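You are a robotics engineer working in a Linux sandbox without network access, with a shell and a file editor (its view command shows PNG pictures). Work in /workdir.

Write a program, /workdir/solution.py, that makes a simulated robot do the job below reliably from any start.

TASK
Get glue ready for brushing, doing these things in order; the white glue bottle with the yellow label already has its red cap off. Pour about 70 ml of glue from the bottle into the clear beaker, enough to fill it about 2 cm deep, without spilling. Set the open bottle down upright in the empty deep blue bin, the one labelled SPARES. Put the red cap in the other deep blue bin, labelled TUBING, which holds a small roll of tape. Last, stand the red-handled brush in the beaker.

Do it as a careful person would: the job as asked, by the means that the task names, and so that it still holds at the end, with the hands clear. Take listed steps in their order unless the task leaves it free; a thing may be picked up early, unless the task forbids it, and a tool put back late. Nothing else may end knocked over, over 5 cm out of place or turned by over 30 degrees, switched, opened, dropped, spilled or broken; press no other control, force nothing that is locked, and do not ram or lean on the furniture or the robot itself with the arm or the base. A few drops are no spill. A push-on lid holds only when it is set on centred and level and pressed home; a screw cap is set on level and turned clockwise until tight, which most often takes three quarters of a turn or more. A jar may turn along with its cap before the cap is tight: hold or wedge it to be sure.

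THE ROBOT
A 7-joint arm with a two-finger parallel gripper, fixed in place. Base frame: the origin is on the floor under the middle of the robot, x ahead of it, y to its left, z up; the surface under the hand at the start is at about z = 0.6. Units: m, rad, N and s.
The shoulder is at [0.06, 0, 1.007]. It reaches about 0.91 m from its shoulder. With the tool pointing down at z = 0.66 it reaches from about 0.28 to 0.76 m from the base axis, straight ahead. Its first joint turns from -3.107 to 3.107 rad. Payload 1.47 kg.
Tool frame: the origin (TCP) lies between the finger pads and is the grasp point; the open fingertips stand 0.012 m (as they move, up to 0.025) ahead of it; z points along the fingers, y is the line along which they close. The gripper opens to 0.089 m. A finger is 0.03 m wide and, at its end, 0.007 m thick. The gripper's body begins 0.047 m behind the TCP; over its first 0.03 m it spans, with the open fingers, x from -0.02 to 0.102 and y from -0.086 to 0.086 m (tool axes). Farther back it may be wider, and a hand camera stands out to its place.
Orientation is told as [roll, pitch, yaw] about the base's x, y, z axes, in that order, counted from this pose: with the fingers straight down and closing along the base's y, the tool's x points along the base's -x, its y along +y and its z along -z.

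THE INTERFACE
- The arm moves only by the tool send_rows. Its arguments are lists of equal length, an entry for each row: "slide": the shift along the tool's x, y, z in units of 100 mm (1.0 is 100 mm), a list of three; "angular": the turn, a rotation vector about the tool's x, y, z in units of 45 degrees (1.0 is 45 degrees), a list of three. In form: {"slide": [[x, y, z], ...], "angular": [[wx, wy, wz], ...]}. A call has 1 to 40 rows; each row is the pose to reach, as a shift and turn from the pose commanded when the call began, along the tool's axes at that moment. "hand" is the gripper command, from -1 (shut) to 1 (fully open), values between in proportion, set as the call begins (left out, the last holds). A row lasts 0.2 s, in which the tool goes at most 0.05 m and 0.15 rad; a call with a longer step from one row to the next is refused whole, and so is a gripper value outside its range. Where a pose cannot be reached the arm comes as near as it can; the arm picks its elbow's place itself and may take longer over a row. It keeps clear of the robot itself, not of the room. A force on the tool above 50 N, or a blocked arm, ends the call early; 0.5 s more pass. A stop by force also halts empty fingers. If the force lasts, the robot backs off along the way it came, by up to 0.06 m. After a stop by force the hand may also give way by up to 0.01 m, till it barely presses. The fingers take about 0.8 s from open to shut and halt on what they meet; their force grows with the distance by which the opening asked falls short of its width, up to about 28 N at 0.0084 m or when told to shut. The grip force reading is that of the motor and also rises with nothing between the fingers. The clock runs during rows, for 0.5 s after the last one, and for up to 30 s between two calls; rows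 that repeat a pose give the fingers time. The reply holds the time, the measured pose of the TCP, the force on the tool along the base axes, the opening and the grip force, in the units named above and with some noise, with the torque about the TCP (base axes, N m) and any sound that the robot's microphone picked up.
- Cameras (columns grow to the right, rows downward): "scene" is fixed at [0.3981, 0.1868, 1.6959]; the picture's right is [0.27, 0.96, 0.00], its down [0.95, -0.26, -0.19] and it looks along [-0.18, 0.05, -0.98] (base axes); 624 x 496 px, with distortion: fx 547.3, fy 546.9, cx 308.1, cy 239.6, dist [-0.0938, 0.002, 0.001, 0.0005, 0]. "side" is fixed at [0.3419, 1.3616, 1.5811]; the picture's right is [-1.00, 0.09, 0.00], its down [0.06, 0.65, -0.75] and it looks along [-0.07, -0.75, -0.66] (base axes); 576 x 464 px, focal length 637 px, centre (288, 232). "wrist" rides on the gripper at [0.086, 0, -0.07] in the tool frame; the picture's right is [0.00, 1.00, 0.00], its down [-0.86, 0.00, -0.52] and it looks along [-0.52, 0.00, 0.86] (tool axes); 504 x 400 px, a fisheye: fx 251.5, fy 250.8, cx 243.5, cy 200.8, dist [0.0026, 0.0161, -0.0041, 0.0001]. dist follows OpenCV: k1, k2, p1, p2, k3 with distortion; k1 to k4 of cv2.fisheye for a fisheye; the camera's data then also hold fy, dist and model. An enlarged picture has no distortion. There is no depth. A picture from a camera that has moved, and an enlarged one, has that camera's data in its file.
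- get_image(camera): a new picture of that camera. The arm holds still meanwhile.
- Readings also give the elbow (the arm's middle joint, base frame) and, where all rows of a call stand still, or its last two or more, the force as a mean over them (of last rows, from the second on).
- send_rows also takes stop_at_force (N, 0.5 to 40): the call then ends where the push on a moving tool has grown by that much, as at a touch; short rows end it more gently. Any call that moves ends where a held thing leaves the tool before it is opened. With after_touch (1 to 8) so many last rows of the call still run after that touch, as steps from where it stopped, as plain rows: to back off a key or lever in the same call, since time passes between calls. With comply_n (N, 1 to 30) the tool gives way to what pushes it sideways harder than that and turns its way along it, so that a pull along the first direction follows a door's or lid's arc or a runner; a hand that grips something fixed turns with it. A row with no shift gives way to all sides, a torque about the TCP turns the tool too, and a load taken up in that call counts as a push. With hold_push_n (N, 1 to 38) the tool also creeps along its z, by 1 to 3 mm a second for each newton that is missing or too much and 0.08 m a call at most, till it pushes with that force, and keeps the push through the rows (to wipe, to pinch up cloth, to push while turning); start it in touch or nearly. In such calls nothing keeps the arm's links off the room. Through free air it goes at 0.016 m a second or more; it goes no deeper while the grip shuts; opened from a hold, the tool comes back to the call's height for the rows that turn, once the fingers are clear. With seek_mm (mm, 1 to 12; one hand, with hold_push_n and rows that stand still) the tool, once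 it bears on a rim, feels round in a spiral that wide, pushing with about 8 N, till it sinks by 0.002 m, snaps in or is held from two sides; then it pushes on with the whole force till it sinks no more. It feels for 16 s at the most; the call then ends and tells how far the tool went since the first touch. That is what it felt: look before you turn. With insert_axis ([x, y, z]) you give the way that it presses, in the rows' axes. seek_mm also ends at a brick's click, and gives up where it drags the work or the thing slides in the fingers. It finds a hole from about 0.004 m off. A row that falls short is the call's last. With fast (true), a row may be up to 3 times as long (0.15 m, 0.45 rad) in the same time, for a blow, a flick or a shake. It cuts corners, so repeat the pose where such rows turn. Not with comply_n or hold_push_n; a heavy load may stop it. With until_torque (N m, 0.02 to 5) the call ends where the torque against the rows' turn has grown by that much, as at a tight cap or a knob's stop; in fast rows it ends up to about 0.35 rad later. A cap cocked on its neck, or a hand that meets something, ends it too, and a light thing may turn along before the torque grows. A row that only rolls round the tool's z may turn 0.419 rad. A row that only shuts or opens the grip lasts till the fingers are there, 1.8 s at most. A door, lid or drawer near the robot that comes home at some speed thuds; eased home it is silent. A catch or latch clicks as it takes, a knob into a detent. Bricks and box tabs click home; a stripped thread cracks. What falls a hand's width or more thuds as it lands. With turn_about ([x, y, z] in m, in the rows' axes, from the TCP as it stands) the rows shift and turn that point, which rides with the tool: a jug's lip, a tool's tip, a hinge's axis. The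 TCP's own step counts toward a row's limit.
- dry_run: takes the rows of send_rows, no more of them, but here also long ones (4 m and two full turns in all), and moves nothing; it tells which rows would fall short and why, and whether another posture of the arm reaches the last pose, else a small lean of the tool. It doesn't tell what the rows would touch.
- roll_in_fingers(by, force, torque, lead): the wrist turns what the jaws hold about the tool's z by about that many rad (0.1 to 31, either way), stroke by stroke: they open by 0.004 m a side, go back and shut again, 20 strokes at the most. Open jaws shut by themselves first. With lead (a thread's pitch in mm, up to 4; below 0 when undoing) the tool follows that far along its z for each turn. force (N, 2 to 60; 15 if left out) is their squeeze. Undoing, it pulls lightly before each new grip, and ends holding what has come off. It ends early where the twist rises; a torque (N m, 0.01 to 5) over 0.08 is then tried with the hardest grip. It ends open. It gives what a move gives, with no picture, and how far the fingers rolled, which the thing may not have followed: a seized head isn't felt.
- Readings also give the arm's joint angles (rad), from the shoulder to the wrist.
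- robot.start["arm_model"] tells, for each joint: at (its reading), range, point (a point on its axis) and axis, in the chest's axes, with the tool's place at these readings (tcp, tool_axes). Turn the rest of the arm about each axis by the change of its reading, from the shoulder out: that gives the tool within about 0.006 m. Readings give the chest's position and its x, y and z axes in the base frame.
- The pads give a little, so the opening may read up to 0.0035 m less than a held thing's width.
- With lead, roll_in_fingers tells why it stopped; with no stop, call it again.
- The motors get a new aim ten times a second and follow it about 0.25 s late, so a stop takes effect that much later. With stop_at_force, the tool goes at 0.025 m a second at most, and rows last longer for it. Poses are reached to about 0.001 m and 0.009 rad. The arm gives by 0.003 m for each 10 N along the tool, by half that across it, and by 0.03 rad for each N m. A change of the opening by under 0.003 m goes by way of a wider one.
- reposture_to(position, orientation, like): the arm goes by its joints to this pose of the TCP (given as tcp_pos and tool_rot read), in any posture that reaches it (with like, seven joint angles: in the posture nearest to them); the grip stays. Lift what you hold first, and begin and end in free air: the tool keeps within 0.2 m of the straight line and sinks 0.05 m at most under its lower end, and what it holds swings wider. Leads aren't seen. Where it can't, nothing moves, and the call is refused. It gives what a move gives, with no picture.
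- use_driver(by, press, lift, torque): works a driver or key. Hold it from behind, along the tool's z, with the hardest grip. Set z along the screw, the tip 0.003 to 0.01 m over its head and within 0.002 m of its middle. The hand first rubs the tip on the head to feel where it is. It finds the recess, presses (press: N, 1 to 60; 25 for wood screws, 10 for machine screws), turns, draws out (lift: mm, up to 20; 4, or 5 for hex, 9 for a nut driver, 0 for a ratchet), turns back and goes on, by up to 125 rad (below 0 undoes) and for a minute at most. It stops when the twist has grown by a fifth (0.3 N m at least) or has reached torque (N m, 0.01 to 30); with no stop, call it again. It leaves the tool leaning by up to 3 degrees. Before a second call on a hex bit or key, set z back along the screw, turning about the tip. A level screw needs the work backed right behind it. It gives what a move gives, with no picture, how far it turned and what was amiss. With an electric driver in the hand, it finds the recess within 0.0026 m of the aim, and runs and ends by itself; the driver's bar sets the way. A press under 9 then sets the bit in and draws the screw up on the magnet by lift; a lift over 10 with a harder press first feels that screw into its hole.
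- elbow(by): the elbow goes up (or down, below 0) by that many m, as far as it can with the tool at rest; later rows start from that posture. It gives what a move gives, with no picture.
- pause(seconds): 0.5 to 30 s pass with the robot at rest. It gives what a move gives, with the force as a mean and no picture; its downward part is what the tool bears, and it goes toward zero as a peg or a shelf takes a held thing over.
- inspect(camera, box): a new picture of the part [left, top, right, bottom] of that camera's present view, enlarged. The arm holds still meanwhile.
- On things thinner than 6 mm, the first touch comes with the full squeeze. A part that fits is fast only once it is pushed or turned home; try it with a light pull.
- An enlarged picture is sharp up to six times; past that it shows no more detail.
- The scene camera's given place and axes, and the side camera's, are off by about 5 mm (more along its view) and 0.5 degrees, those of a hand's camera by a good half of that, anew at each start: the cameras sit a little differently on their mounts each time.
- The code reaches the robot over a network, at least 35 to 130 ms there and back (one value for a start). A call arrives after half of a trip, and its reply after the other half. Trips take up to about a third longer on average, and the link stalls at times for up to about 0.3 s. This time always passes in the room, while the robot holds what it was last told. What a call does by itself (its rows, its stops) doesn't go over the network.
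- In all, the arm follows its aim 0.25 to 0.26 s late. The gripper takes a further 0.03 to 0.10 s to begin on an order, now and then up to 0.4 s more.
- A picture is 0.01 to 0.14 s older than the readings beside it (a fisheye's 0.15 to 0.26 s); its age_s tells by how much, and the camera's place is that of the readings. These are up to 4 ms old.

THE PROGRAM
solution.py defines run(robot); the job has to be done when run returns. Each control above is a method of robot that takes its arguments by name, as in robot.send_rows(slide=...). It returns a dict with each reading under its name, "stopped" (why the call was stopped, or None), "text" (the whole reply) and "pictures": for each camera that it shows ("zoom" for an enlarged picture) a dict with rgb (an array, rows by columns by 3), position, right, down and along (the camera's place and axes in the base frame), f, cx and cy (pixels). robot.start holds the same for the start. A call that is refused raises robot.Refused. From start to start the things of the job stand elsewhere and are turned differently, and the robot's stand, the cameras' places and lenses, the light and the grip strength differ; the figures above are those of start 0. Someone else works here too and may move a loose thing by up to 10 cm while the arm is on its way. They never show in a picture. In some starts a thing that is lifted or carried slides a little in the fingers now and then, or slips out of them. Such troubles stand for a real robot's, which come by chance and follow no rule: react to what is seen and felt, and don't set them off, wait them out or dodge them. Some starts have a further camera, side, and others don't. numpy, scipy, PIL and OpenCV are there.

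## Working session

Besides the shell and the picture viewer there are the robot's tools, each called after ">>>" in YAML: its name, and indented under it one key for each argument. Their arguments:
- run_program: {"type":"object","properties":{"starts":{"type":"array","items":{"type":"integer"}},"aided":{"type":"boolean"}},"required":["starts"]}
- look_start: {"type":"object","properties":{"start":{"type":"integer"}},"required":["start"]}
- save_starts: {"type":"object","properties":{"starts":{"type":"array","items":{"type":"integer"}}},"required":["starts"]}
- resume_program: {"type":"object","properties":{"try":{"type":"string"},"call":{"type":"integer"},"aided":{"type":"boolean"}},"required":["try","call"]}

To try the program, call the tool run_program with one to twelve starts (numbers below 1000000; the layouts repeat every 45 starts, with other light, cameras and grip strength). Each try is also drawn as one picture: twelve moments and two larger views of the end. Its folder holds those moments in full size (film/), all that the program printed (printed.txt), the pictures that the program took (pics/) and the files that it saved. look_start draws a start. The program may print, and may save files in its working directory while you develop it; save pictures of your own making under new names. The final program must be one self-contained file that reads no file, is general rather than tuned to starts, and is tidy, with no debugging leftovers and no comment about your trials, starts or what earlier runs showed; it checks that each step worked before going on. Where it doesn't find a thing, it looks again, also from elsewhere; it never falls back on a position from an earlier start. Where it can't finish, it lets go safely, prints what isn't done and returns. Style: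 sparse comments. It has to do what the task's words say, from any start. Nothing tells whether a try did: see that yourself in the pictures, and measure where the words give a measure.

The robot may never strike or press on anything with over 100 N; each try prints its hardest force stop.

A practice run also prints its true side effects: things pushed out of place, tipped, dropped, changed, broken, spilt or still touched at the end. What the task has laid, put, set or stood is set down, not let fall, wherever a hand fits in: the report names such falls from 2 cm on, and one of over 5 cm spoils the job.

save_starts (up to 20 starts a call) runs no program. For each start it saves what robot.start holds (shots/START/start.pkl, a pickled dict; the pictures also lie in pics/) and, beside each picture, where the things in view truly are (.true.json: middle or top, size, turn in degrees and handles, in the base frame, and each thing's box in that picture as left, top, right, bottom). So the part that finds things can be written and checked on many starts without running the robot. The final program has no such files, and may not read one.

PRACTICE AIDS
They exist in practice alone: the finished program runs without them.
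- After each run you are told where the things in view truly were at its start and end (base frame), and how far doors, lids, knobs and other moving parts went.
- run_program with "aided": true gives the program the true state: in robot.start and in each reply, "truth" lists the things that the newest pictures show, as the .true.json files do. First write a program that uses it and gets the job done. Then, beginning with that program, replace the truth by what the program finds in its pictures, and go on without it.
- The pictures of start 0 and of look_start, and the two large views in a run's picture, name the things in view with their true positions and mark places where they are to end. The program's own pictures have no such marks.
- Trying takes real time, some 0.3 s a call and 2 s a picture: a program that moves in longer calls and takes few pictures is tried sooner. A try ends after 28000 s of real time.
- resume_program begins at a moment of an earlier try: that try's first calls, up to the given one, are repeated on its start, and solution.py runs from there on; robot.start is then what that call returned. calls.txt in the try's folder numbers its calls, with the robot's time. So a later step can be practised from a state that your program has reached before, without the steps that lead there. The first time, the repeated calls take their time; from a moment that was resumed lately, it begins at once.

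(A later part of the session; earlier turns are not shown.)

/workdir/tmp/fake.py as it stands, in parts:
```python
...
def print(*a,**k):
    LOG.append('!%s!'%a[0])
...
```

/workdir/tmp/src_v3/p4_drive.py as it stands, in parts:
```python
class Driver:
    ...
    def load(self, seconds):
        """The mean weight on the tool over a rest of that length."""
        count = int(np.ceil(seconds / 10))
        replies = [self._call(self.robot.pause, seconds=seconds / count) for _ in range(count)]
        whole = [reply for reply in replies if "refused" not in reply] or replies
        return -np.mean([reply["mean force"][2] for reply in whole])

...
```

>>> run_program:
  starts: [148,149,150,151,152,153,154,155,156,157,158,159]

```text
start 148: the program ran to its end; ended at 502 s after 198 calls; force stops 0; side effects: none; picture: runs/035_start148/film.png
truly, at the start (base frame, m): glue bottle middle [0.301, 0.282, 0.666], turned -62.0 degrees; lab beaker middle [0.471, 0.404, 0.647], turned -166.0 degrees; shelf bin top [0.308, 0.64, 0.604], turned 46.0 degrees; glue bottle cap middle [0.389, 0.177, 0.608], turned -135.0 degrees; shelf bin top [0.189, 0.429, 0.604], turned -135.0 degrees; glue brush middle [0.652, 0.57, 0.606], turned -157.0 degrees; maroon dust sheet middle [-0.109, 0.599, 0.67]; insulating tape middle [0.146, 0.472, 0.613], turned -135.0 degrees; tubing bin middle [0.189, 0.429, 0.662], turned -135.0 degrees; spares bin middle [0.308, 0.64, 0.662], turned 46.0 degrees
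truly, at the end (base frame, m): glue bottle middle [0.321, 0.628, 0.67], turned -146.0 degrees; lab beaker middle [0.47, 0.404, 0.647], turned -166.0 degrees; glue bottle cap middle [0.224, 0.429, 0.612], turned 159.0 degrees; shelf bin top [0.189, 0.429, 0.604], turned -135.0 degrees; glue brush middle [0.458, 0.418, 0.678], turned -53.0 degrees; tubing bin middle [0.189, 0.429, 0.662], turned -135.0 degrees; spares bin middle [0.308, 0.64, 0.662], turned 46.0 degrees; blue parts bin middle [0.467, 0.715, 0.637], turned -124.0 degrees; spanner middle [0.48, 0.706, 0.608], turned -47.0 degrees; insulating tape middle [0.146, 0.472, 0.613], turned -135.0 degrees
Poured 66 ml by weight.
All four steps are done.

start 149: the program ran to its end; ended at 393 s after 194 calls; force stops 0; side effects: none; picture: runs/035_start149/film.png
truly, at the start (base frame, m): glue bottle middle [0.262, 0.373, 0.666], turned 41.0 degrees; lab beaker middle [0.542, 0.53, 0.647], turned -8.0 degrees; shelf bin top [0.2, 0.588, 0.604], turned -135.0 degrees; glue bottle cap middle [0.28, 0.215, 0.608], turned -135.0 degrees; shelf bin top [0.08, 0.467, 0.604], turned -135.0 degrees; glue brush middle [0.423, 0.31, 0.606], turned 45.0 degrees
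truly, at the end (base frame, m): glue bottle middle [0.191, 0.614, 0.67], turned -35.0 degrees; lab beaker middle [0.542, 0.53, 0.647], turned -8.0 degrees; shelf bin top [0.2, 0.588, 0.604], turned -135.0 degrees; glue bottle cap middle [0.077, 0.433, 0.612], turned 173.0 degrees; shelf bin top [0.08, 0.467, 0.604], turned -135.0 degrees; glue brush middle [0.556, 0.541, 0.678], turned -136.0 degrees; spanner middle [0.37, 0.745, 0.608], turned -47.0 degrees; blue parts bin middle [0.358, 0.754, 0.637], turned -124.0 degrees; spares bin middle [0.2, 0.588, 0.662], turned -135.0 degrees
Poured 66 ml by weight.
Trying again: the cap slipped out of the fingers.
All four steps are done.

start 150: the program ran to its end; ended at 609 s after 221 calls; force stops 0; side effects: none; picture: runs/035_start150/film.png
truly, at the start (base frame, m): glue bottle middle [0.329, 0.289, 0.666], turned -166.0 degrees; lab beaker middle [0.551, 0.34, 0.647], turned -40.0 degrees; shelf bin top [0.32, 0.538, 0.604], turned -135.0 degrees; glue bottle cap middle [0.4, 0.166, 0.608], turned -135.0 degrees; shelf bin top [0.2, 0.418, 0.604], turned -135.0 degrees; glue brush middle [0.626, 0.484, 0.606], turned -43.0 degrees
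truly, at the end (base frame, m): glue bottle middle [0.316, 0.561, 0.67], turned 110.0 degrees; lab beaker middle [0.551, 0.34, 0.647], turned -40.0 degrees; shelf bin top [0.32, 0.538, 0.604], turned -135.0 degrees; glue bottle cap middle [0.199, 0.382, 0.612], turned 149.0 degrees; shelf bin top [0.2, 0.418, 0.604], turned -135.0 degrees; glue brush middle [0.564, 0.351, 0.678], turned -135.0 degrees; spares bin middle [0.32, 0.538, 0.662], turned -135.0 degrees; tubing bin middle [0.2, 0.418, 0.662], turned -135.0 degrees; spanner middle [0.491, 0.695, 0.608], turned -47.0 degrees; blue parts bin middle [0.479, 0.704, 0.637], turned -124.0 degrees
Poured 64 ml by weight.
Trying again: the brush slipped out of the fingers.
All four steps are done.

start 151: the program ran to its end; ended at 375 s after 173 calls; force stops 0; side effects: none; picture: runs/035_start151/film.png
truly, at the start (base frame, m): glue bottle middle [0.346, 0.329, 0.666], turned -132.0 degrees; lab beaker middle [0.272, 0.427, 0.647], turned 63.0 degrees; shelf bin top [0.129, 0.607, 0.604], turned 39.0 degrees; glue bottle cap middle [0.264, 0.165, 0.608], turned -135.0 degrees; shelf bin top [0.064, 0.417, 0.604], turned -135.0 degrees; glue brush middle [0.474, 0.442, 0.606], turned 142.0 degrees; tubing bin middle [0.064, 0.417, 0.662], turned -135.0 degrees; spares bin middle [0.129, 0.607, 0.662], turned 39.0 degrees
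truly, at the end (base frame, m): glue bottle middle [0.154, 0.574, 0.67], turned -55.0 degrees; lab beaker middle [0.272, 0.427, 0.647], turned 63.0 degrees; shelf bin top [0.129, 0.607, 0.604], turned 39.0 degrees; glue bottle cap middle [0.052, 0.374, 0.612], turned -170.0 degrees; shelf bin top [0.064, 0.417, 0.604], turned -135.0 degrees; glue brush middle [0.257, 0.433, 0.678], turned -16.0 degrees; tubing bin middle [0.064, 0.417, 0.662], turned -135.0 degrees; spares bin middle [0.129, 0.607, 0.662], turned 39.0 degrees; insulating tape middle [0.021, 0.46, 0.613], turned -135.0 degrees; blue parts bin middle [0.342, 0.703, 0.637], turned -124.0 degrees; spanner middle [0.354, 0.694, 0.608], turned -47.0 degrees
Poured 66 ml by weight.
All four steps are done.

start 152: the program ran to its end; ended at 418 s after 190 calls; force stops 0; side effects: none; picture: runs/035_start152/film.png
truly, at the start (base frame, m): glue bottle middle [0.431, 0.284, 0.666], turned 88.0 degrees; lab beaker middle [0.544, 0.342, 0.647], turned 60.0 degrees; shelf bin top [0.183, 0.605, 0.604], turned -135.0 degrees; glue bottle cap middle [0.263, 0.232, 0.608], turned -135.0 degrees; shelf bin top [0.063, 0.484, 0.604], turned -135.0 degrees; glue brush middle [0.586, 0.544, 0.606], turned -175.0 degrees; spares bin middle [0.183, 0.605, 0.662], turned -135.0 degrees; tubing bin middle [0.063, 0.484, 0.662], turned -135.0 degrees; insulating tape middle [0.02, 0.527, 0.613], turned -135.0 degrees
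truly, at the end (base frame, m): glue bottle middle [0.161, 0.612, 0.67], turned 132.0 degrees; lab beaker middle [0.544, 0.341, 0.647], turned 60.0 degrees; shelf bin top [0.183, 0.605, 0.604], turned -135.0 degrees; glue bottle cap middle [0.061, 0.448, 0.612], turned 49.0 degrees; shelf bin top [0.063, 0.484, 0.604], turned -135.0 degrees; glue brush middle [0.558, 0.332, 0.678], turned 138.0 degrees
Poured 67 ml by weight.
All four steps are done.

start 153: the program ran to its end; ended at 547 s after 234 calls; force stops 0; side effects: none; picture: runs/035_start153/film.png
truly, at the start (base frame, m): glue bottle middle [0.332, 0.038, 0.666], turned 88.0 degrees; lab beaker middle [0.448, -0.135, 0.647], turned 164.0 degrees; shelf bin top [0.507, 0.299, 0.604], turned 180.0 degrees; glue bottle cap middle [0.3, -0.021, 0.608], turned 180.0 degrees; shelf bin top [0.337, 0.299, 0.604], turned 180.0 degrees; glue brush middle [0.608, 0.116, 0.606], turned 174.0 degrees
truly, at the end (base frame, m): glue bottle middle [0.529, 0.282, 0.67], turned -40.0 degrees; lab beaker middle [0.448, -0.135, 0.647], turned 164.0 degrees; shelf bin top [0.507, 0.299, 0.604], turned 180.0 degrees; glue bottle cap middle [0.3, 0.274, 0.612], turned -86.0 degrees; shelf bin top [0.337, 0.299, 0.604], turned 180.0 degrees; glue brush middle [0.435, -0.155, 0.684], turned 62.0 degrees
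Poured 64 ml by weight.
Trying again: the cap slipped out of the fingers.
Trying again: the brush slipped out of the fingers.
Trying again: something has moved at the brush.
All four steps are done.

start 154: the program ran to its end; ended at 382 s after 169 calls; force stops 0; side effects: none; picture: runs/035_start154/film.png
truly, at the start (base frame, m): glue bottle middle [0.251, 0.349, 0.666], turned -28.0 degrees; lab beaker middle [0.626, 0.468, 0.647], turned -95.0 degrees; shelf bin top [0.216, 0.607, 0.604], turned -146.0 degrees; glue bottle cap middle [0.251, 0.244, 0.608], turned -135.0 degrees; shelf bin top [0.051, 0.496, 0.604], turned -135.0 degrees; glue brush middle [0.503, 0.345, 0.606], turned -111.0 degrees
truly, at the end (base frame, m): glue bottle middle [0.203, 0.631, 0.67], turned -154.0 degrees; lab beaker middle [0.626, 0.468, 0.647], turned -95.0 degrees; shelf bin top [0.216, 0.607, 0.604], turned -146.0 degrees; glue bottle cap middle [0.041, 0.449, 0.612], turned -40.0 degrees; shelf bin top [0.051, 0.496, 0.604], turned -135.0 degrees; glue brush middle [0.638, 0.478, 0.678], turned -136.0 degrees
Poured 76 ml by weight.
All four steps are done.

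start 155: the program ran to its end; ended at 616 s after 221 calls; force stops 0; side effects: none; picture: runs/035_start155/film.png
truly, at the start (base frame, m): glue bottle middle [0.397, 0.18, 0.666], turned 101.0 degrees; lab beaker middle [0.455, 0.524, 0.647], turned -67.0 degrees; shelf bin top [0.205, 0.583, 0.604], turned -135.0 degrees; glue bottle cap middle [0.285, 0.21, 0.608], turned -135.0 degrees; shelf bin top [0.085, 0.462, 0.604], turned -135.0 degrees; glue brush middle [0.594, 0.457, 0.606], turned 4.0 degrees; tubing bin middle [0.085, 0.462, 0.662], turned -135.0 degrees; spares bin middle [0.205, 0.583, 0.662], turned -135.0 degrees; insulating tape middle [0.042, 0.505, 0.613], turned -135.0 degrees; maroon dust sheet middle [-0.109, 0.529, 0.67]
truly, at the end (base frame, m): glue bottle middle [0.195, 0.601, 0.67], turned -136.0 degrees; lab beaker middle [0.455, 0.524, 0.647], turned -67.0 degrees; shelf bin top [0.205, 0.583, 0.604], turned -135.0 degrees; glue bottle cap middle [0.072, 0.418, 0.612], turned -32.0 degrees; shelf bin top [0.085, 0.462, 0.604], turned -135.0 degrees; glue brush middle [0.466, 0.536, 0.678], turned -128.0 degrees; spares bin middle [0.205, 0.583, 0.662], turned -135.0 degrees; blue parts bin middle [0.363, 0.748, 0.637], turned -124.0 degrees; spanner middle [0.376, 0.739, 0.608], turned -47.0 degrees; tubing bin middle [0.085, 0.462, 0.662], turned -135.0 degrees
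Trying again: something has moved at the beaker.
Poured 68 ml by weight.
Trying again: the brush slipped out of the fingers.
All four steps are done.

start 156: the program ran to its end; ended at 529 s after 212 calls; force stops 0; side effects: none; picture: runs/035_start156/film.png
truly, at the start (base frame, m): glue bottle middle [0.412, 0.197, 0.666], turned 66.0 degrees; lab beaker middle [0.478, 0.303, 0.647], turned -178.0 degrees; shelf bin top [0.245, 0.484, 0.604], turned 38.0 degrees; glue bottle cap middle [0.322, 0.102, 0.608], turned -135.0 degrees; shelf bin top [0.122, 0.354, 0.604], turned -135.0 degrees; glue brush middle [0.607, 0.429, 0.606], turned 58.0 degrees; spares bin middle [0.245, 0.484, 0.662], turned 38.0 degrees; tubing bin middle [0.122, 0.354, 0.662], turned -135.0 degrees; insulating tape middle [0.08, 0.397, 0.613], turned -135.0 degrees
truly, at the end (base frame, m): glue bottle middle [0.261, 0.465, 0.67], turned 165.0 degrees; lab beaker middle [0.478, 0.303, 0.647], turned -178.0 degrees; shelf bin top [0.245, 0.484, 0.604], turned 38.0 degrees; glue bottle cap middle [0.115, 0.31, 0.612], turned 160.0 degrees; shelf bin top [0.122, 0.354, 0.604], turned -135.0 degrees; glue brush middle [0.487, 0.316, 0.678], turned -126.0 degrees; spares bin middle [0.245, 0.484, 0.662], turned 38.0 degrees; spanner middle [0.413, 0.631, 0.608], turned -47.0 degrees; blue parts bin middle [0.401, 0.64, 0.637], turned -124.0 degrees; tubing bin middle [0.122, 0.354, 0.662], turned -135.0 degrees
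Poured 73 ml by weight.
All four steps are done.

start 157: the program ran to its end; ended at 572 s after 246 calls; force stops 0; side effects: none; picture: runs/035_start157/film.png
truly, at the start (base frame, m): glue bottle middle [0.315, 0.353, 0.666], turned -85.0 degrees; lab beaker middle [0.425, 0.588, 0.647], turned 160.0 degrees; shelf bin top [0.171, 0.687, 0.604], turned -135.0 degrees; glue bottle cap middle [0.251, 0.315, 0.608], turned -135.0 degrees; shelf bin top [0.051, 0.567, 0.604], turned -135.0 degrees; glue brush middle [0.546, 0.48, 0.606], turned -101.0 degrees
truly, at the end (base frame, m): glue bottle middle [0.171, 0.688, 0.67], turned 19.0 degrees; lab beaker middle [0.425, 0.589, 0.647], turned 160.0 degrees; shelf bin top [0.171, 0.687, 0.604], turned -135.0 degrees; glue bottle cap middle [0.05, 0.533, 0.612], turned 80.0 degrees; shelf bin top [0.051, 0.567, 0.604], turned -135.0 degrees; glue brush middle [0.416, 0.604, 0.678], turned -62.0 degrees; spares bin middle [0.171, 0.687, 0.662], turned -135.0 degrees; spanner middle [0.342, 0.844, 0.608], turned -47.0 degrees; blue parts bin middle [0.329, 0.853, 0.637], turned -124.0 degrees; tubing bin middle [0.051, 0.567, 0.662], turned -135.0 degrees
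Trying again: something has moved at the beaker.
Poured 65 ml by weight.
Trying again: the brush slipped out of the fingers.
Trying again: the brush slipped out of the fingers.
Trying again: something has moved at the brush.
All four steps are done.

start 158: the program ran to its end; ended at 543 s after 301 calls; force stops 0; side effects: glue bottle/cap tipped; glue bottle/cap on the floor; picture: runs/035_start158/film.png
truly, at the start (base frame, m): glue bottle middle [0.454, 0.373, 0.666], turned -64.0 degrees; lab beaker middle [0.578, 0.379, 0.647], turned 152.0 degrees; shelf bin top [0.346, 0.586, 0.604], turned -129.0 degrees; glue bottle cap middle [0.41, 0.156, 0.608], turned -135.0 degrees; shelf bin top [0.21, 0.408, 0.604], turned -135.0 degrees; glue brush middle [0.672, 0.506, 0.606], turned 28.0 degrees
truly, at the end (base frame, m): glue bottle middle [0.329, 0.601, 0.67], turned 77.0 degrees; lab beaker middle [0.578, 0.379, 0.647], turned 152.0 degrees; shelf bin top [0.346, 0.586, 0.604], turned -129.0 degrees; glue bottle cap middle [0.475, 0.152, 0.008], turned -143.0 degrees; shelf bin top [0.21, 0.408, 0.604], turned -135.0 degrees; glue brush middle [0.672, 0.506, 0.606], turned 28.0 degrees; spares bin middle [0.346, 0.586, 0.662], turned -129.0 degrees; tubing bin middle [0.21, 0.408, 0.662], turned -135.0 degrees; insulating tape middle [0.167, 0.45, 0.613], turned -135.0 degrees; blue parts bin middle [0.488, 0.694, 0.637], turned -124.0 degrees; spanner middle [0.501, 0.685, 0.608], turned -47.0 degrees; maroon dust sheet middle [-0.109, 0.599, 0.67]
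Poured 65 ml by weight.
Trying again: the cap slipped out of the fingers.
Trying again: the cap slipped out of the fingers.
Trying again: the cap lies otherwise than it seemed.
Trying again: the cap slipped out of the fingers.
Stopped: cannot find the cap. Not done: putting the cap in the TUBING bin, standing the brush in the beaker.

start 159: the program ran to its end; ended at 437 s after 158 calls; force stops 0; side effects: none; picture: runs/035_start159/film.png
truly, at the start (base frame, m): glue bottle middle [0.41, 0.194, 0.666], turned 147.0 degrees; lab beaker middle [0.42, 0.464, 0.647], turned 171.0 degrees; shelf bin top [0.191, 0.597, 0.604], turned -135.0 degrees; glue bottle cap middle [0.271, 0.224, 0.608], turned -135.0 degrees; shelf bin top [0.071, 0.477, 0.604], turned -135.0 degrees; glue brush middle [0.513, 0.336, 0.606], turned 61.0 degrees; tubing bin middle [0.071, 0.477, 0.662], turned -135.0 degrees; insulating tape middle [0.028, 0.519, 0.613], turned -135.0 degrees; spares bin middle [0.191, 0.597, 0.662], turned -135.0 degrees
truly, at the end (base frame, m): glue bottle middle [0.175, 0.615, 0.67], turned -98.0 degrees; lab beaker middle [0.42, 0.465, 0.647], turned 171.0 degrees; shelf bin top [0.191, 0.597, 0.604], turned -135.0 degrees; glue bottle cap middle [0.059, 0.432, 0.612], turned -30.0 degrees; shelf bin top [0.071, 0.477, 0.604], turned -135.0 degrees; glue brush middle [0.426, 0.48, 0.678], turned -117.0 degrees; spares bin middle [0.191, 0.597, 0.662], turned -135.0 degrees; spanner middle [0.361, 0.753, 0.608], turned -47.0 degrees; blue parts bin middle [0.349, 0.762, 0.637], turned -124.0 degrees; tubing bin middle [0.071, 0.477, 0.662], turned -135.0 degrees
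Poured 74 ml by weight.
All four steps are done.
```

```bash
cd /workdir && cp solution.py tmp/final_v4.py && mkdir -p tmp/src_v4 && cp src/* tmp/src_v4/ && ls runs/035_start158 runs/035_start158/pics | head -150 | tr '\n' ' '; cat tmp/sh3.py; cat tmp/t50.py
```

```text
runs/035_start158: calls.txt film film.png pics printed.txt solution.py  runs/035_start158/pics: 000_scene.json 000_scene.png 000_side.json 000_side.png 000_wrist.json 000_wrist.png 001_scene.json 001_scene.png 002_wrist.json 002_wrist.png 003_wrist.json 003_wrist.png 004_scene.json 004_scene.png 007_wrist.json 007_wrist.png 008_scene.json 008_scene.png 016_wrist.json 016_wrist.png 017_scene.json 017_scene.png 021_wrist.json 021_wrist.png 022_scene.json 022_scene.png 024_wrist.json 024_wrist.png 025_scene.json 025_scene.png 029_wrist.json 029_wrist.png 033_wrist.json 033_wrist.png 037_wrist.json 037_wrist.png 039_wrist.json 039_wrist.png 041_wrist.json 041_wrist.png 056_wrist.json 056_wrist.png 060_wrist.json 060_wrist.png 063_wrist.json 063_wrist.png 094_wrist.json 094_wrist.png 099_wrist.json 099_wrist.png 102_wrist.json 102_wrist.png 107_wrist.json 107_wrist.png 110_wrist.json 110_wrist.png 114_wrist.json 114_wrist.png 116_wrist.json 116_wrist.png 118_wrist.json 118_wrist.png 120_wrist.json 120_wrist.png 121_zoom.json 121_zoom.png 122_scene.json 122_scene.png 128_wrist.json 128_wrist.png 129_zoom.json 129_zoom.png 130_scene.json 130_scene.png 135_wrist.json 135_wrist.png 136_zoom.json 136_zoom.png 139_wrist.json 139_wrist.png 140_zoom.json 140_zoom.png 144_wrist.json 144_wrist.png 145_zoom.json 145_zoom.png 147_wrist.json 147_wrist.png 149_wrist.json 149_wrist.png 152_wrist.json 152_wrist.png 159_wrist.json 159_wrist.png 160_zoom.json 160_zoom.png 166_wrist.json 166_wrist.png 167_zoom.json 167_zoom.png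 171_wrist.json 171_wrist.png 172_zoom.json 172_zoom.png 175_wrist.json 175_wrist.png 177_wrist.json 177_wrist.png 179_wrist.json 179_wrist.png 185_wrist.json 185_wrist.png 192_wrist.json 192_wrist.png 193_zoom.json 193_zoom.png 201_wrist.json 201_wrist.png 202_zoom.json 202_zoom.png 205_wrist.json 205_wrist.png 206_zoom.json 206_zoom.png 209_wrist.json 209_wrist.png 212_wrist.json 212_wrist.png 215_wrist.json 215_wrist.png 216_zoom.json 216_zoom.png 217_scene.json 217_scene.png 222_wrist.json 222_wrist.png 223_zoom.json 223_zoom.png 224_scene.json 224_scene.png 232_wrist.json import sys,cv2,numpy as np,glob
items=eval(sys.argv[1]);n=int(sys.argv[2]);w=int(sys.argv[3]) if len(sys.argv)>3 else 378
ims=[]
for run,i in items:
    f=glob.glob(f'/workdir/runs/{run}/pics/{i:03d}_*.png')[0]
    im=cv2.resize(cv2.imread(f),(w,w*400//504),interpolation=cv2.INTER_AREA);cv2.putText(im,f'{run[9:]}:{i}',(5,18),0,.6,(0,255,255),2);ims.append(im)
while len(ims)%n: ims.append(0*ims[0])
cv2.imwrite('/workdir/tmp/m.png',np.vstack([np.hstack(ims[k:k+n]) for k in range(0,len(ims),n)]))
import sys,glob,json,numpy as np,cv2
sys.path.insert(0,'/workdir')
import solution as s
TRUE=eval(sys.argv[2]); RUN=sys.argv[1]
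def load(f):
    p=json.load(open(f[:-4]+'.json'));p['rgb']=cv2.imread(f)[...,::-1].copy();return p
tiles=[]
for st,xy in TRUE.items():
    fs=sorted(glob.glob(f'/workdir/runs/{RUN}_start{st}/pics/*_wrist.png'));cast=s.colour_cast(load(fs[0]))
    res=[];ns=[int(f.split('/')[-1][:3]) for f in fs];POURED=max((b-a,a) for a,b in zip(ns,ns[1:]))[1]
    for f in fs[1:]:
        p=load(f);pos=np.array(p['position']);c=np.array([*xy,0.62]);d=pos-c;dist=np.linalg.norm(d);el=np.degrees(np.arcsin(d[2]/dist))
        if dist>0.52 or not 20<el<72: continue
        v=s.View(p,cast)
        if v.share(s.at(np.array([[*xy,0.]]),np.vstack([s.circle(.036,z,16) for z in (0,.095)])))[0]<1: continue
        pl,sc=s.find_beaker(v,lambda step:s.disc(xy,0.012,0.002))
        if pl is None or sc<0.4: continue
        pl=v.facing(pl[None])[0]
        R=0.0335
        # pale patch: its far edge is the glue's surface, its near edge the bottom
        log=np.log(cv2.GaussianBlur(p['rgb'].astype(np.float32),(0,0),0.7)+8)
        v.layers['cream']=(log[...,0]-log[...,2]).astype(np.float32)
        P=np.array([[pl[0],pl[1],pl[2]+np.pi]])
        def edge(z):
            a,b=(v.sample('cream',s.at(P,s.arc(R+m,z,16,0.8)))[0] for m in (-0.002,0.002))
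            g,h=(v.sample('grey',s.at(P,s.arc(R+m,z,16,0.8)))[0] for m in (-0.002,0.002))
            return 6*np.nanmean(a-b)+np.nanmean(g-h).clip(-.1,.15)+0.5*np.nanmean(v.follows(s.at(P,s.arc(R,z,16,0.8))))
        zs=np.arange(0.006,0.042,0.0005)
        top=[edge(z) for z in zs]
        filled=np.nanmean(v.sample('cream',s.at(P,s.circle(0.015,0.02,8))))-np.nanmedian(v.sample('cream',s.at(P,s.circle(0.06,0.0,24))))
        if max(top)>0.3 and filled>0.03 and int(f.split('/')[-1][:3])>POURED: res.append((int(f.split('/')[-1][:3]),round(el),round(dist,2),zs[np.argmax(top)]*1e3-3,0,max(top),1,f,pl,v))
    good=res
    print(st,len(good),'depth mm',np.round([r[3] for r in good],1),'median',np.median([r[3] for r in good]) if good else None)
    if res:
        r=min(good or res,key=lambda r:r[2]/np.cos(np.radians(r[1])));im=cv2.imread(r[7]);v=r[9];pl=r[8]
        c=v.project(np.array([*pl[:2],0.64]));h=int(0.075/v.pixel_size(np.array([*pl[:2],0.64])))+8;k=150/h
        M=np.array([[k,0,150-k*c[0]],[0,k,150-k*c[1]]]);t=cv2.warpAffine(im,M,(300,300),flags=cv2.INTER_CUBIC)
        for z,col in (0.003,(255,0,0)),(0.023,(0,200,0)):
            for q in v.project(s.at(pl[None],s.circle(0.0335,z,24))[0]): cv2.circle(t,tuple((M@[*q,1]).round().astype(int)),1,col,-1)
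        cv2.putText(t,f'{st}:{r[0]}',(5,18),0,.6,(0,0,255),2);tiles.append(t)
while len(tiles)%4: tiles.append(0*tiles[0])
cv2.imwrite('/workdir/tmp/m.png',np.vstack([np.hstack(tiles[k:k+4]) for k in range(0,len(tiles),4)]))
```

View /workdir/runs/035_start158/film.png

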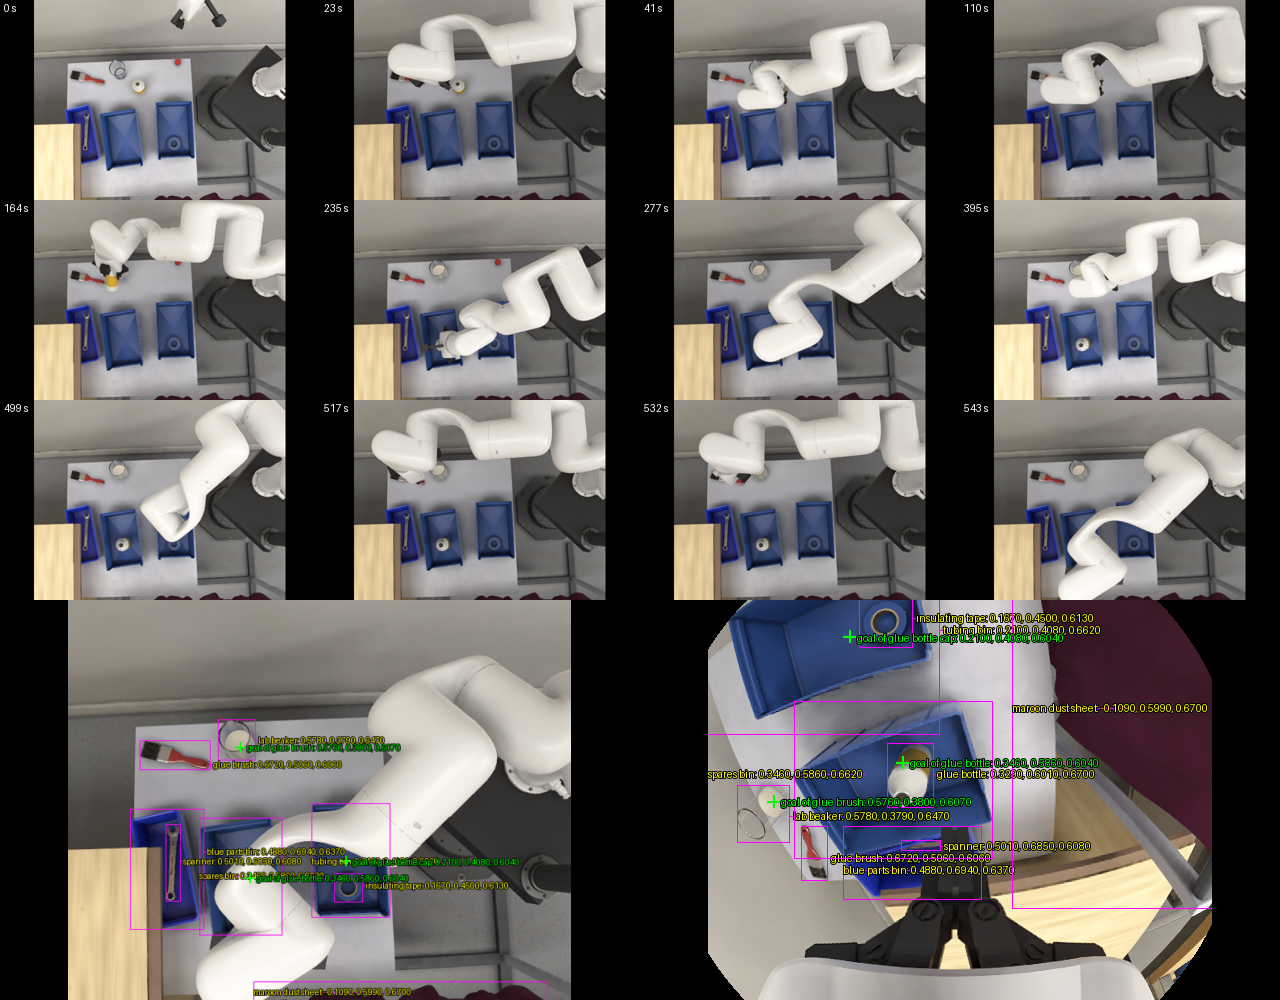

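View /workdir/runs/035_start153/film.png

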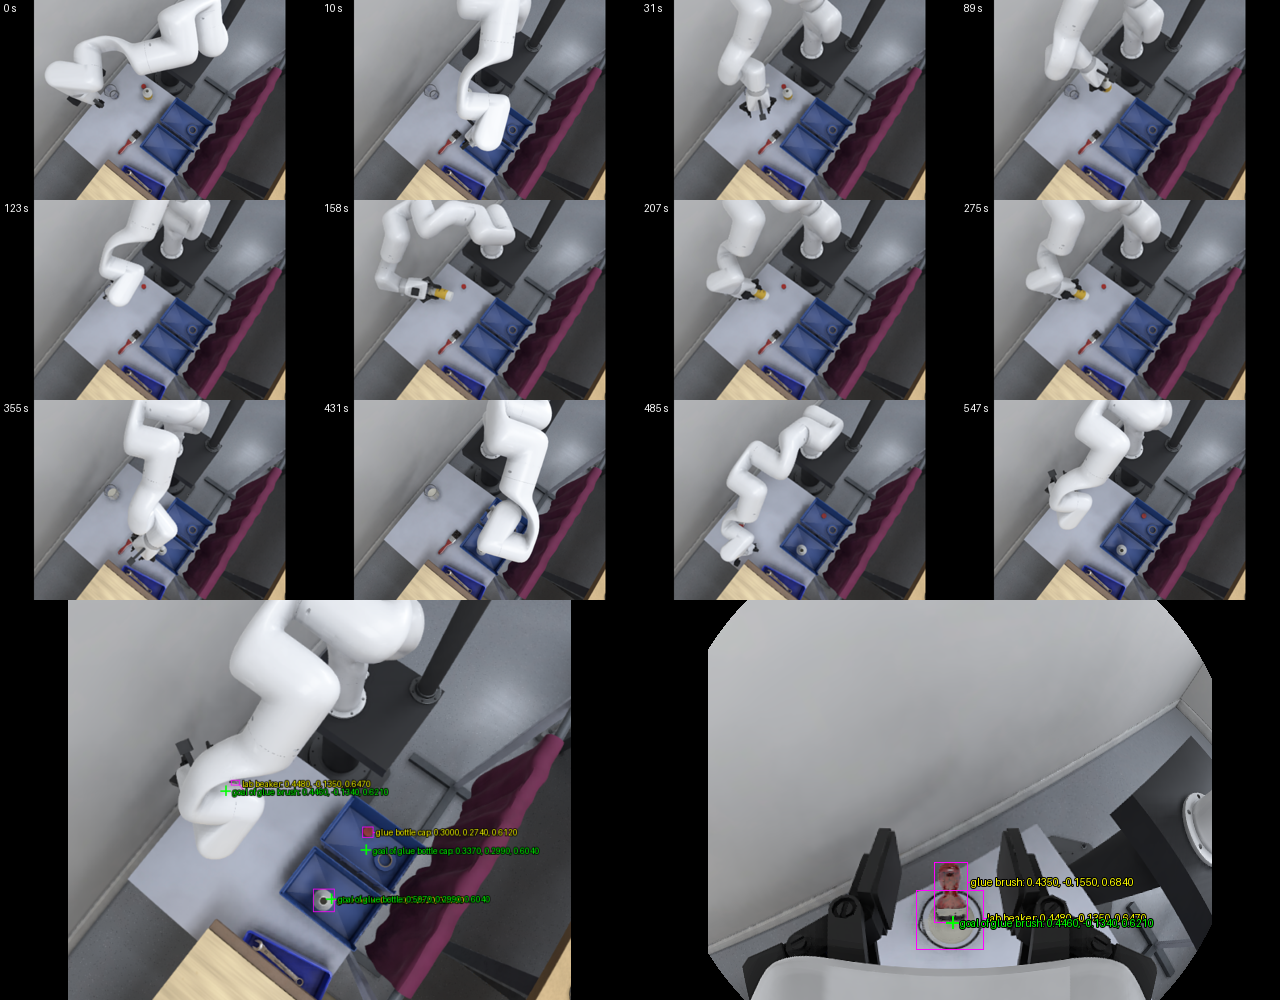

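```bash
cd /workdir && sed -n 105,305p runs/035_start158/calls.txt | awk '{printf "%s:%s:%s ", $1,$2,substr($4,1,4)}'; echo; ls runs/035_start158/pics | grep png | tail -32 | tr '\n' ' '; python3 tmp/sh3.py "[('035_start158',i) for i in (114,116,118,120,121,145,147,149,152,159,160,172,175,177,179,185,192,193,206,209)]" 5 300
```

```text
105:277.1:insp 106:277.2:get_ 107:279.0:send 108:280.5:send 109:282.0:repo 110:283.2:repo 111:283.3:get_ 112:283.7:insp 113:284.7:send 114:291.1:send 115:291.2:get_ 116:291.6:insp 117:292.6:send 118:296.4:send 119:296.6:get_ 120:296.7:insp 121:298.2:send 122:298.3:get_ 123:300.5:send 124:300.6:get_ 125:303.4:repo 126:304.6:repo 127:304.7:get_ 128:306.7:send 129:314.1:send 130:317.3:send 131:318.7:send 132:320.9:send 133:321.0:get_ 134:321.4:insp 135:322.9:send 136:324.4:repo 137:325.7:repo 138:327.1:repo 139:328.4:repo 140:328.5:get_ 141:328.7:insp 142:329.8:send 143:336.4:send 144:336.5:get_ 145:336.7:insp 146:337.8:send 147:341.6:send 148:341.7:get_ 149:343.3:send 150:343.4:get_ 151:345.9:send 152:346.0:get_ 153:348.4:repo 154:349.9:repo 155:351.2:repo 156:352.7:repo 157:354.1:repo 158:354.2:get_ 159:355.7:send 160:363.3:send 161:365.8:send 162:367.2:send 163:369.4:send 164:369.6:get_ 165:370.2:insp 166:371.8:send 167:374.0:repo 168:376.1:repo 169:377.5:repo 170:378.8:repo 171:380.2:repo 172:380.3:get_ 173:380.5:insp 174:381.6:send 175:388.2:send 176:388.3:get_ 177:388.5:insp 178:389.6:send 179:393.4:send 180:393.6:get_ 181:395.0:send 182:395.1:get_ 183:397.1:send 184:398.3:send 185:398.4:get_ 186:398.6:insp 187:398.8:get_ 188:400.4:repo 189:401.7:repo 190:403.1:repo 191:404.4:repo 192:404.5:get_ 193:404.9:insp 194:405.1:get_ 195:407.0:send 196:408.4:repo 197:410.5:repo 198:411.9:repo 199:413.2:repo 200:414.7:repo 201:416.0:repo 202:416.2:get_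 203:416.7:insp 204:418.0:send 205:419.6:repo 206:421.0:repo 207:422.4:repo 208:423.8:repo 209:425.1:repo 210:425.2:get_ 211:425.4:insp 212:426.6:send 213:433.1:send 214:433.2:get_ 215:433.4:insp 216:434.5:send 217:438.3:send 218:438.4:get_ 219:440.1:send 220:440.2:get_ 221:443.4:send 222:443.5:get_ 223:445.6:repo 224:447.0:repo 225:448.3:repo 226:449.5:repo 227:450.8:repo 228:450.9:get_ 229:452.4:send 230:460.2:send 231:462.1:send 232:463.6:send 233:465.8:send 234:465.9:get_ 235:466.4:insp 236:468.3:send 237:469.8:repo 238:471.2:repo 239:472.6:repo 240:474.1:repo 241:475.5:repo 242:475.6:get_ 243:475.9:insp 244:477.0:send 245:483.6:send 246:483.7:get_ 247:483.9:insp 248:485.0:send 249:489.0:send 250:489.2:get_ 251:489.4:insp 252:491.0:send 253:491.1:get_ 254:493.6:send 255:493.7:get_ 256:495.6:repo 257:496.9:repo 258:498.4:repo 259:499.1:repo 260:499.2:get_ 261:499.5:get_ 262:501.1:repo 263:503.3:repo 264:505.4:repo 265:506.8:repo 266:508.2:repo 267:508.3:get_ 268:508.7:get_ 269:510.0:repo 270:510.1:get_ 271:510.6:get_ 272:512.8:repo 273:512.9:get_ 274:513.3:get_ 275:515.5:repo 276:516.7:repo 277:516.8:get_ 278:517.3:get_ 279:519.0:repo 280:520.6:repo 281:522.0:repo 282:523.5:repo 283:525.0:repo 284:526.4:repo 285:526.5:get_ 286:526.9:get_ 287:528.6:repo 288:530.0:repo 289:531.4:repo 290:531.5:get_ 291:531.9:get_ 292:533.4:repo 293:534.8:repo 294:536.2:repo 295:538.3:repo 296:539.8:repo 297:539.9:get_ 298:540.4:get_ 299:542.7:repo 300:542.8:get_ 301:543.1:get_ 
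249_wrist.png 251_wrist.png 253_wrist.png 260_wrist.png 266_wrist.png 267_zoom.png 275_wrist.png 276_zoom.png 279_wrist.png 280_zoom.png 283_wrist.png 284_zoom.png 286_wrist.png 288_wrist.png 294_wrist.png 295_scene.png 301_wrist.png 302_scene.png 304_wrist.png 305_scene.png 307_wrist.png 308_scene.png 311_wrist.png 312_scene.png 319_wrist.png 320_scene.png 324_wrist.png 325_scene.png 331_wrist.png 332_scene.png 334_wrist.png 335_scene.png 
```

View /workdir/tmp/m.png

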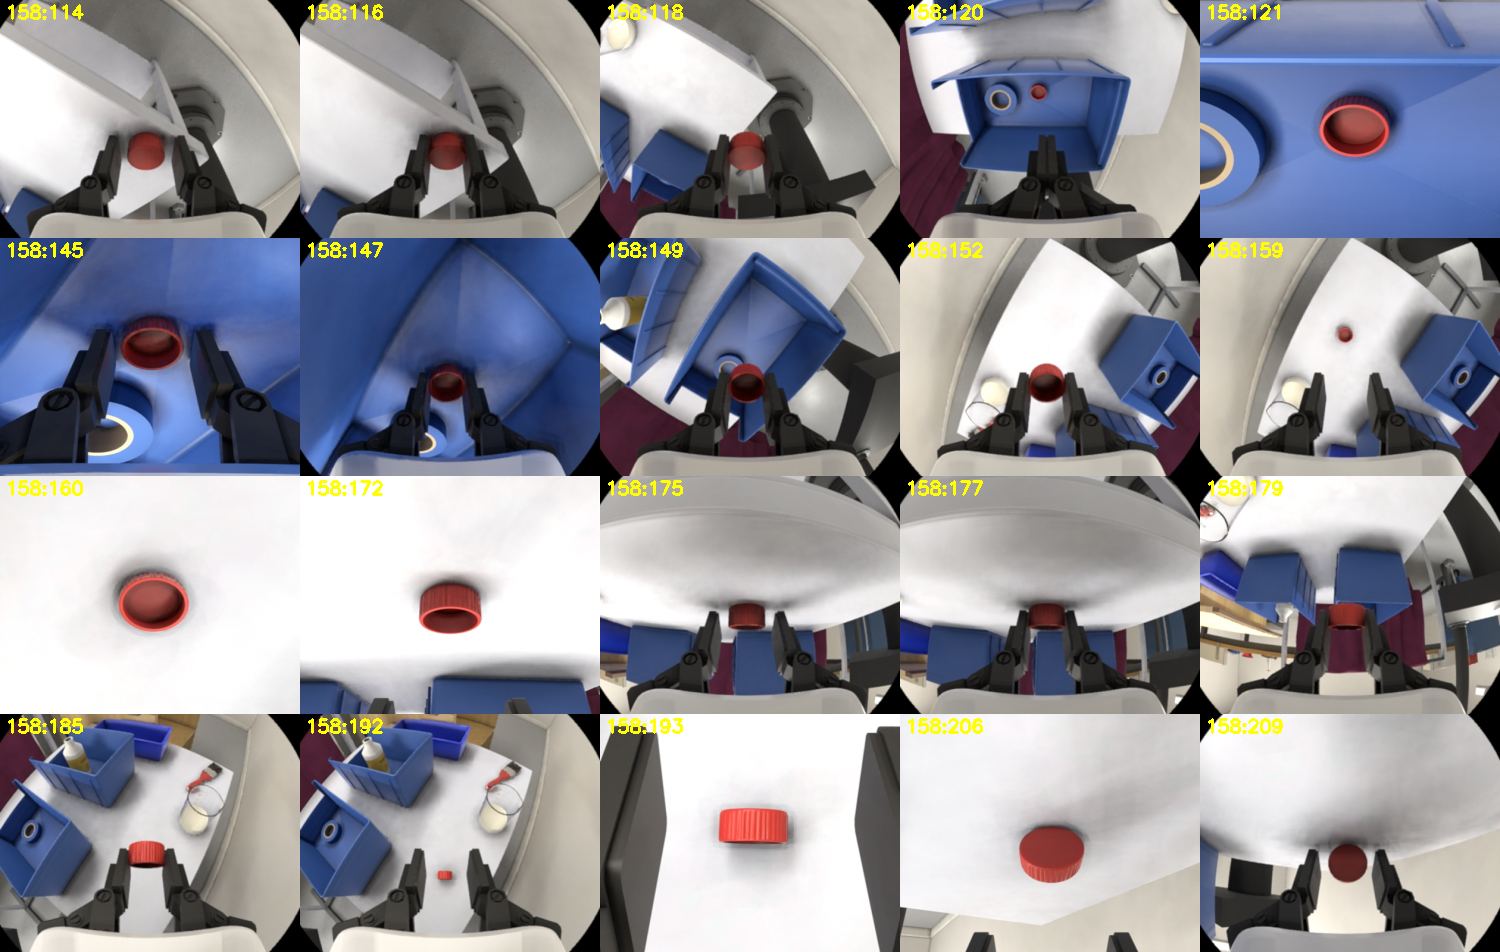

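```bash
cd /workdir && ls runs/035_start158/pics | grep png | sed -n 70,90p | tr '\n' ' '; python3 tmp/sh3.py "[('035_start158',i) for i in (212,215,216,222,223,249,251,253,260,266,267,284,286,288,294)]" 5 300; python3 - <<'EOF'
import json
for i in (118,120,212,215,288,294):
    print(i,json.load(open(f'/workdir/runs/035_start158/pics/{i}_wrist.json'))['position'])
EOF
sed -n 1,150p src/p3_plan.py
```

```text
224_scene.png 232_wrist.png 233_zoom.png 240_wrist.png 241_zoom.png 245_wrist.png 246_zoom.png 249_wrist.png 251_wrist.png 253_wrist.png 260_wrist.png 266_wrist.png 267_zoom.png 275_wrist.png 276_zoom.png 279_wrist.png 280_zoom.png 283_wrist.png 284_zoom.png 286_wrist.png 288_wrist.png 118 [0.4888, 0.1406, 0.8686]
120 [0.3035, 0.4694, 0.8696]
212 [0.4642, 0.3952, 0.6321]
215 [0.4647, 0.3942, 0.8031]
288 [0.4506, 0.2655, 0.8698]
294 [0.2861, 0.2579, 0.8689]

def prism(place, x0, x1, y0, y1, top, radius=0.0):
    """An upright block with rounded corners, given in the frame of a place."""
    middle = carry(standing(place), np.array([[(x0 + x1) / 2, (y0 + y1) / 2, 0.0]]))[0]
    return (*middle[:2], np.cos(place[2]), np.sin(place[2]), (x1 - x0) / 2, (y1 - y0) / 2, radius, top)


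def post(place, radius, top):
    return prism((place[0], place[1], 0.0), 0, 0, 0, 0, top, radius)


def prisms_of(name, place):
    if name in BINS:
        x, y, top = BIN_L / 2, BIN_W / 2, TABLE_Z + BIN_H
        return [prism(place, -x, x, y - BIN_WALL, y, top), prism(place, -x, x, -y, BIN_WALL - y, top),
                prism(place, -x, 2 * BIN_WALL - x, -y, y, top),
                prism(place, x - BIN_WALL, x, -y, y, TABLE_Z + BIN_FRONT_H)]
    if name == "brush":
        return [prism(place, -BRUSH_TIP, BRUSH_TIP, -0.019, 0.019, TABLE_Z + BRUSH_H)]
    if name == "tray":
        return [prism(place, -TRAY_L / 2, TRAY_L / 2, -TRAY_W / 2, TRAY_W / 2, TABLE_Z + TRAY_H, 0.008)]
    sizes = {"bottle": [(BOTTLE_R, 0.112), (NECK_R, BOTTLE_H)], "beaker": [(BEAKER_R, BEAKER_H)],
             "cap": [(CAP_R, CAP_H)], "tape": [(TAPE_R, TAPE_H)]}
    return [post(place, radius, TABLE_Z + height) for radius, height in sizes[name]]


def distances(prisms, centres, radii):
    """Least signed distance from each set of spheres to each prism."""
    def signed(a, b):
        return np.sqrt(np.maximum(a, 0) ** 2 + np.maximum(b, 0) ** 2) + np.minimum(np.maximum(a, b), 0)

    x, y, z = np.ascontiguousarray(np.moveaxis(centres, -1, 0), np.float32)
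    radii = np.asarray(radii, np.float32)
    least = []
    for x0, y0, cos, sin, half_x, half_y, radius, top in np.array(prisms, np.float32):
        dx, dy = x - x0, y - y0
        beside = signed(np.abs(cos * dx + sin * dy) - half_x, np.abs(cos * dy - sin * dx) - half_y) - radius
        least.append((signed(beside, z - top) - radii).min(-1))
    return np.stack(least, -1)


def hovering(poses, body):
    """The poses lifted until the body is well over everything on the table."""
    lowest = (carry(poses, body[:, :3])[..., 2] - body[:, 3]).min(-1)
    lifted = poses.copy()
    lifted[..., 2, 3] += np.maximum(HOVER_Z - lowest, 0)
    return lifted


def descents(poses, body):
    return np.linspace(hovering(poses, body), poses, 5, axis=1)


class Planner:
    """Rates paths of the tool among the things on the table and finds routes above them."""

    def __init__(self, arm, table, places):
        self.arm, self.table = arm, table
        self.furniture = [prism(table, *box) for box in (BENCH, RACK, WALL)]
        self.furniture += [prism((0, 0, 0), *STAND), post(POLE, 0.04, 3.0)]
        self.column = [post(arm.shoulder, 0.085, arm.shoulder[2] + 0.08)]
        self.things = [part for name, place in places.items() for part in prisms_of(name, place)]

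    def _hand_gaps(self, obstacles, poses, body):
        bulk = hand_spheres(OPEN_GAP)[hand_spheres(OPEN_GAP)[:, 2] < -0.04]
        over_table = (carry(poses, bulk[:, :3])[..., 2] - bulk[:, 3]).min(-1) - TABLE_Z
        return np.column_stack([distances(obstacles + self.column, carry(poses, body[:, :3]), body[:, 3]), over_table])

    def _arm_gaps(self, obstacles, q, body):
        centres, radii = self.arm.links(q)
        over_table = (centres[..., 2] - radii).min(-1) - TABLE_Z
        hand = carry(self.arm.forward(q)[0], body[::7, :3])
        to_hand = np.linalg.norm(hand[:, :, None] - centres[:, None, :4], axis=-1) - radii[:4] - body[::7, 3:]
        return np.column_stack([distances(obstacles, centres, radii), over_table, to_hand.min((1, 2)),
                                distances(self.column, centres[:, 5:], radii[5:])])

    def rate(self, paths, body, penalty=0.0):
        """Safe ways along the paths, best first: cost, index of the path and posture at its start."""
        obstacles = self.furniture + self.things
        wrists = paths[..., :3, 3] - 0.247 * paths[..., :3, 2] - self.arm.shoulder
        index = np.flatnonzero(np.linalg.norm(wrists, axis=-1).max(1) < 0.75)
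        gaps = self._hand_gaps(obstacles, paths[index, -1], body)
        index = index[gaps.min(1) > 0.004]
        if not len(index):
            return []
        gaps = np.min([self._hand_gaps(obstacles, paths[index, k], body) for k in range(paths.shape[1])], 0)
        cost = np.full(len(paths), np.inf)
        cost[index] = np.where(gaps.min(1) > 0.004, np.exp(-gaps / 0.008).sum(1), np.inf)
        cost += penalty
        index = np.flatnonzero(np.isfinite(cost))
        if not len(index):
            return []
        first, which = self.arm.postures(paths[index, 0])
        index, q = index[which], first
        cost, strain = cost[index], np.zeros(len(index))
        for k in range(paths.shape[1] if len(index) else 0):
            before = q
            q, error = self.arm.solve(paths[index, k], q, 4)
            gaps, slack = self._arm_gaps(obstacles, q, body), self.arm.slack(q)
            here = 0.5 * np.exp(-gaps / 0.02).sum(1) + np.exp(-slack.clip(0) / 0.08) + np.abs(q - before).max(1) ** 2
            strain = np.maximum(strain, np.where((error < 5e-4) & (slack > 0) & (gaps.min(1) > 0.005), here, np.inf))
        cost = cost + strain + 0.03 * np.abs(first[:, 2])
        return [(cost[k], index[k], first[k]) for k in np.argsort(cost) if np.isfinite(cost[k])]

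    def route(self, start, ways, body, upright=None):
        """The best of the rated ways that can be got to, and the postures to pass on the way there.

        `upright` is an axis of the tool frame that has to stay up, as nearly as the way allows."""
        limits = [np.pi] if upright is None else CARRY_TILTS
        routes = (self._route(start, ways, body, upright, limit) for limit in limits)
        return next((route for route in routes if route[0] is not None), (None, []))

    def _route(self, start, ways, body, upright, most_tilt):
        obstacles = self.furniture + [prism(self.table, 0, TABLE_SIZE[0], 0, TABLE_SIZE[1], CLUTTER_Z)]

        def gaps(q):
            tool = self.arm.forward(q)[0]
            tilt = np.arccos((tool[:, 2, :3] @ upright).clip(-1, 1)) if upright is not None else np.zeros(len(q))
            return np.column_stack([self._hand_gaps(obstacles, tool, body), self._arm_gaps(obstacles, q, body),
                                    most_tilt - tilt])

        @lru_cache(maxsize=None)
        def free(a, b):
            along = gaps(segment(nodes[a], nodes[b], 0.07))
            return (along > np.minimum(along[[0, -1]].min(0) - 0.003, 0.02)).all()

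        goals = []
        for way in ways[:600]:
            if len(goals) < 30 and all(np.abs(way[2] - other[2]).max() > 0.3 for other in goals):
                goals.append(way)
        if not goals:
            return None, []
        costs, indices, postures = map(np.array, zip(*goals))
        vias = self._vias(self.arm.forward([start, start, start, *postures[:3]])[0])
        nodes = np.vstack([start, postures, vias[gaps(vias).min(1) > 0.025]])
        length = np.linalg.norm(nodes[:, None] - nodes, axis=-1)
        weight = 0.03 + 0.025 * length + 0.004 * length ** 2
        for _ in range(400):
            total, parent = dijkstra(weight, indices=0, return_predecessors=True)
            chain = [1 + int(np.argmin(total[1:len(costs) + 1] + costs))]
            if not np.isfinite(total[chain[0]]):
                break
            while chain[0]:
                chain.insert(0, parent[chain[0]])
            blocked = next((edge for edge in pairwise(chain) if not free(*edge)), None)
            if blocked is None:
                return indices[chain[-1] - 1], nodes[chain[1:]]
            weight[blocked] = np.inf
        return None, []
```

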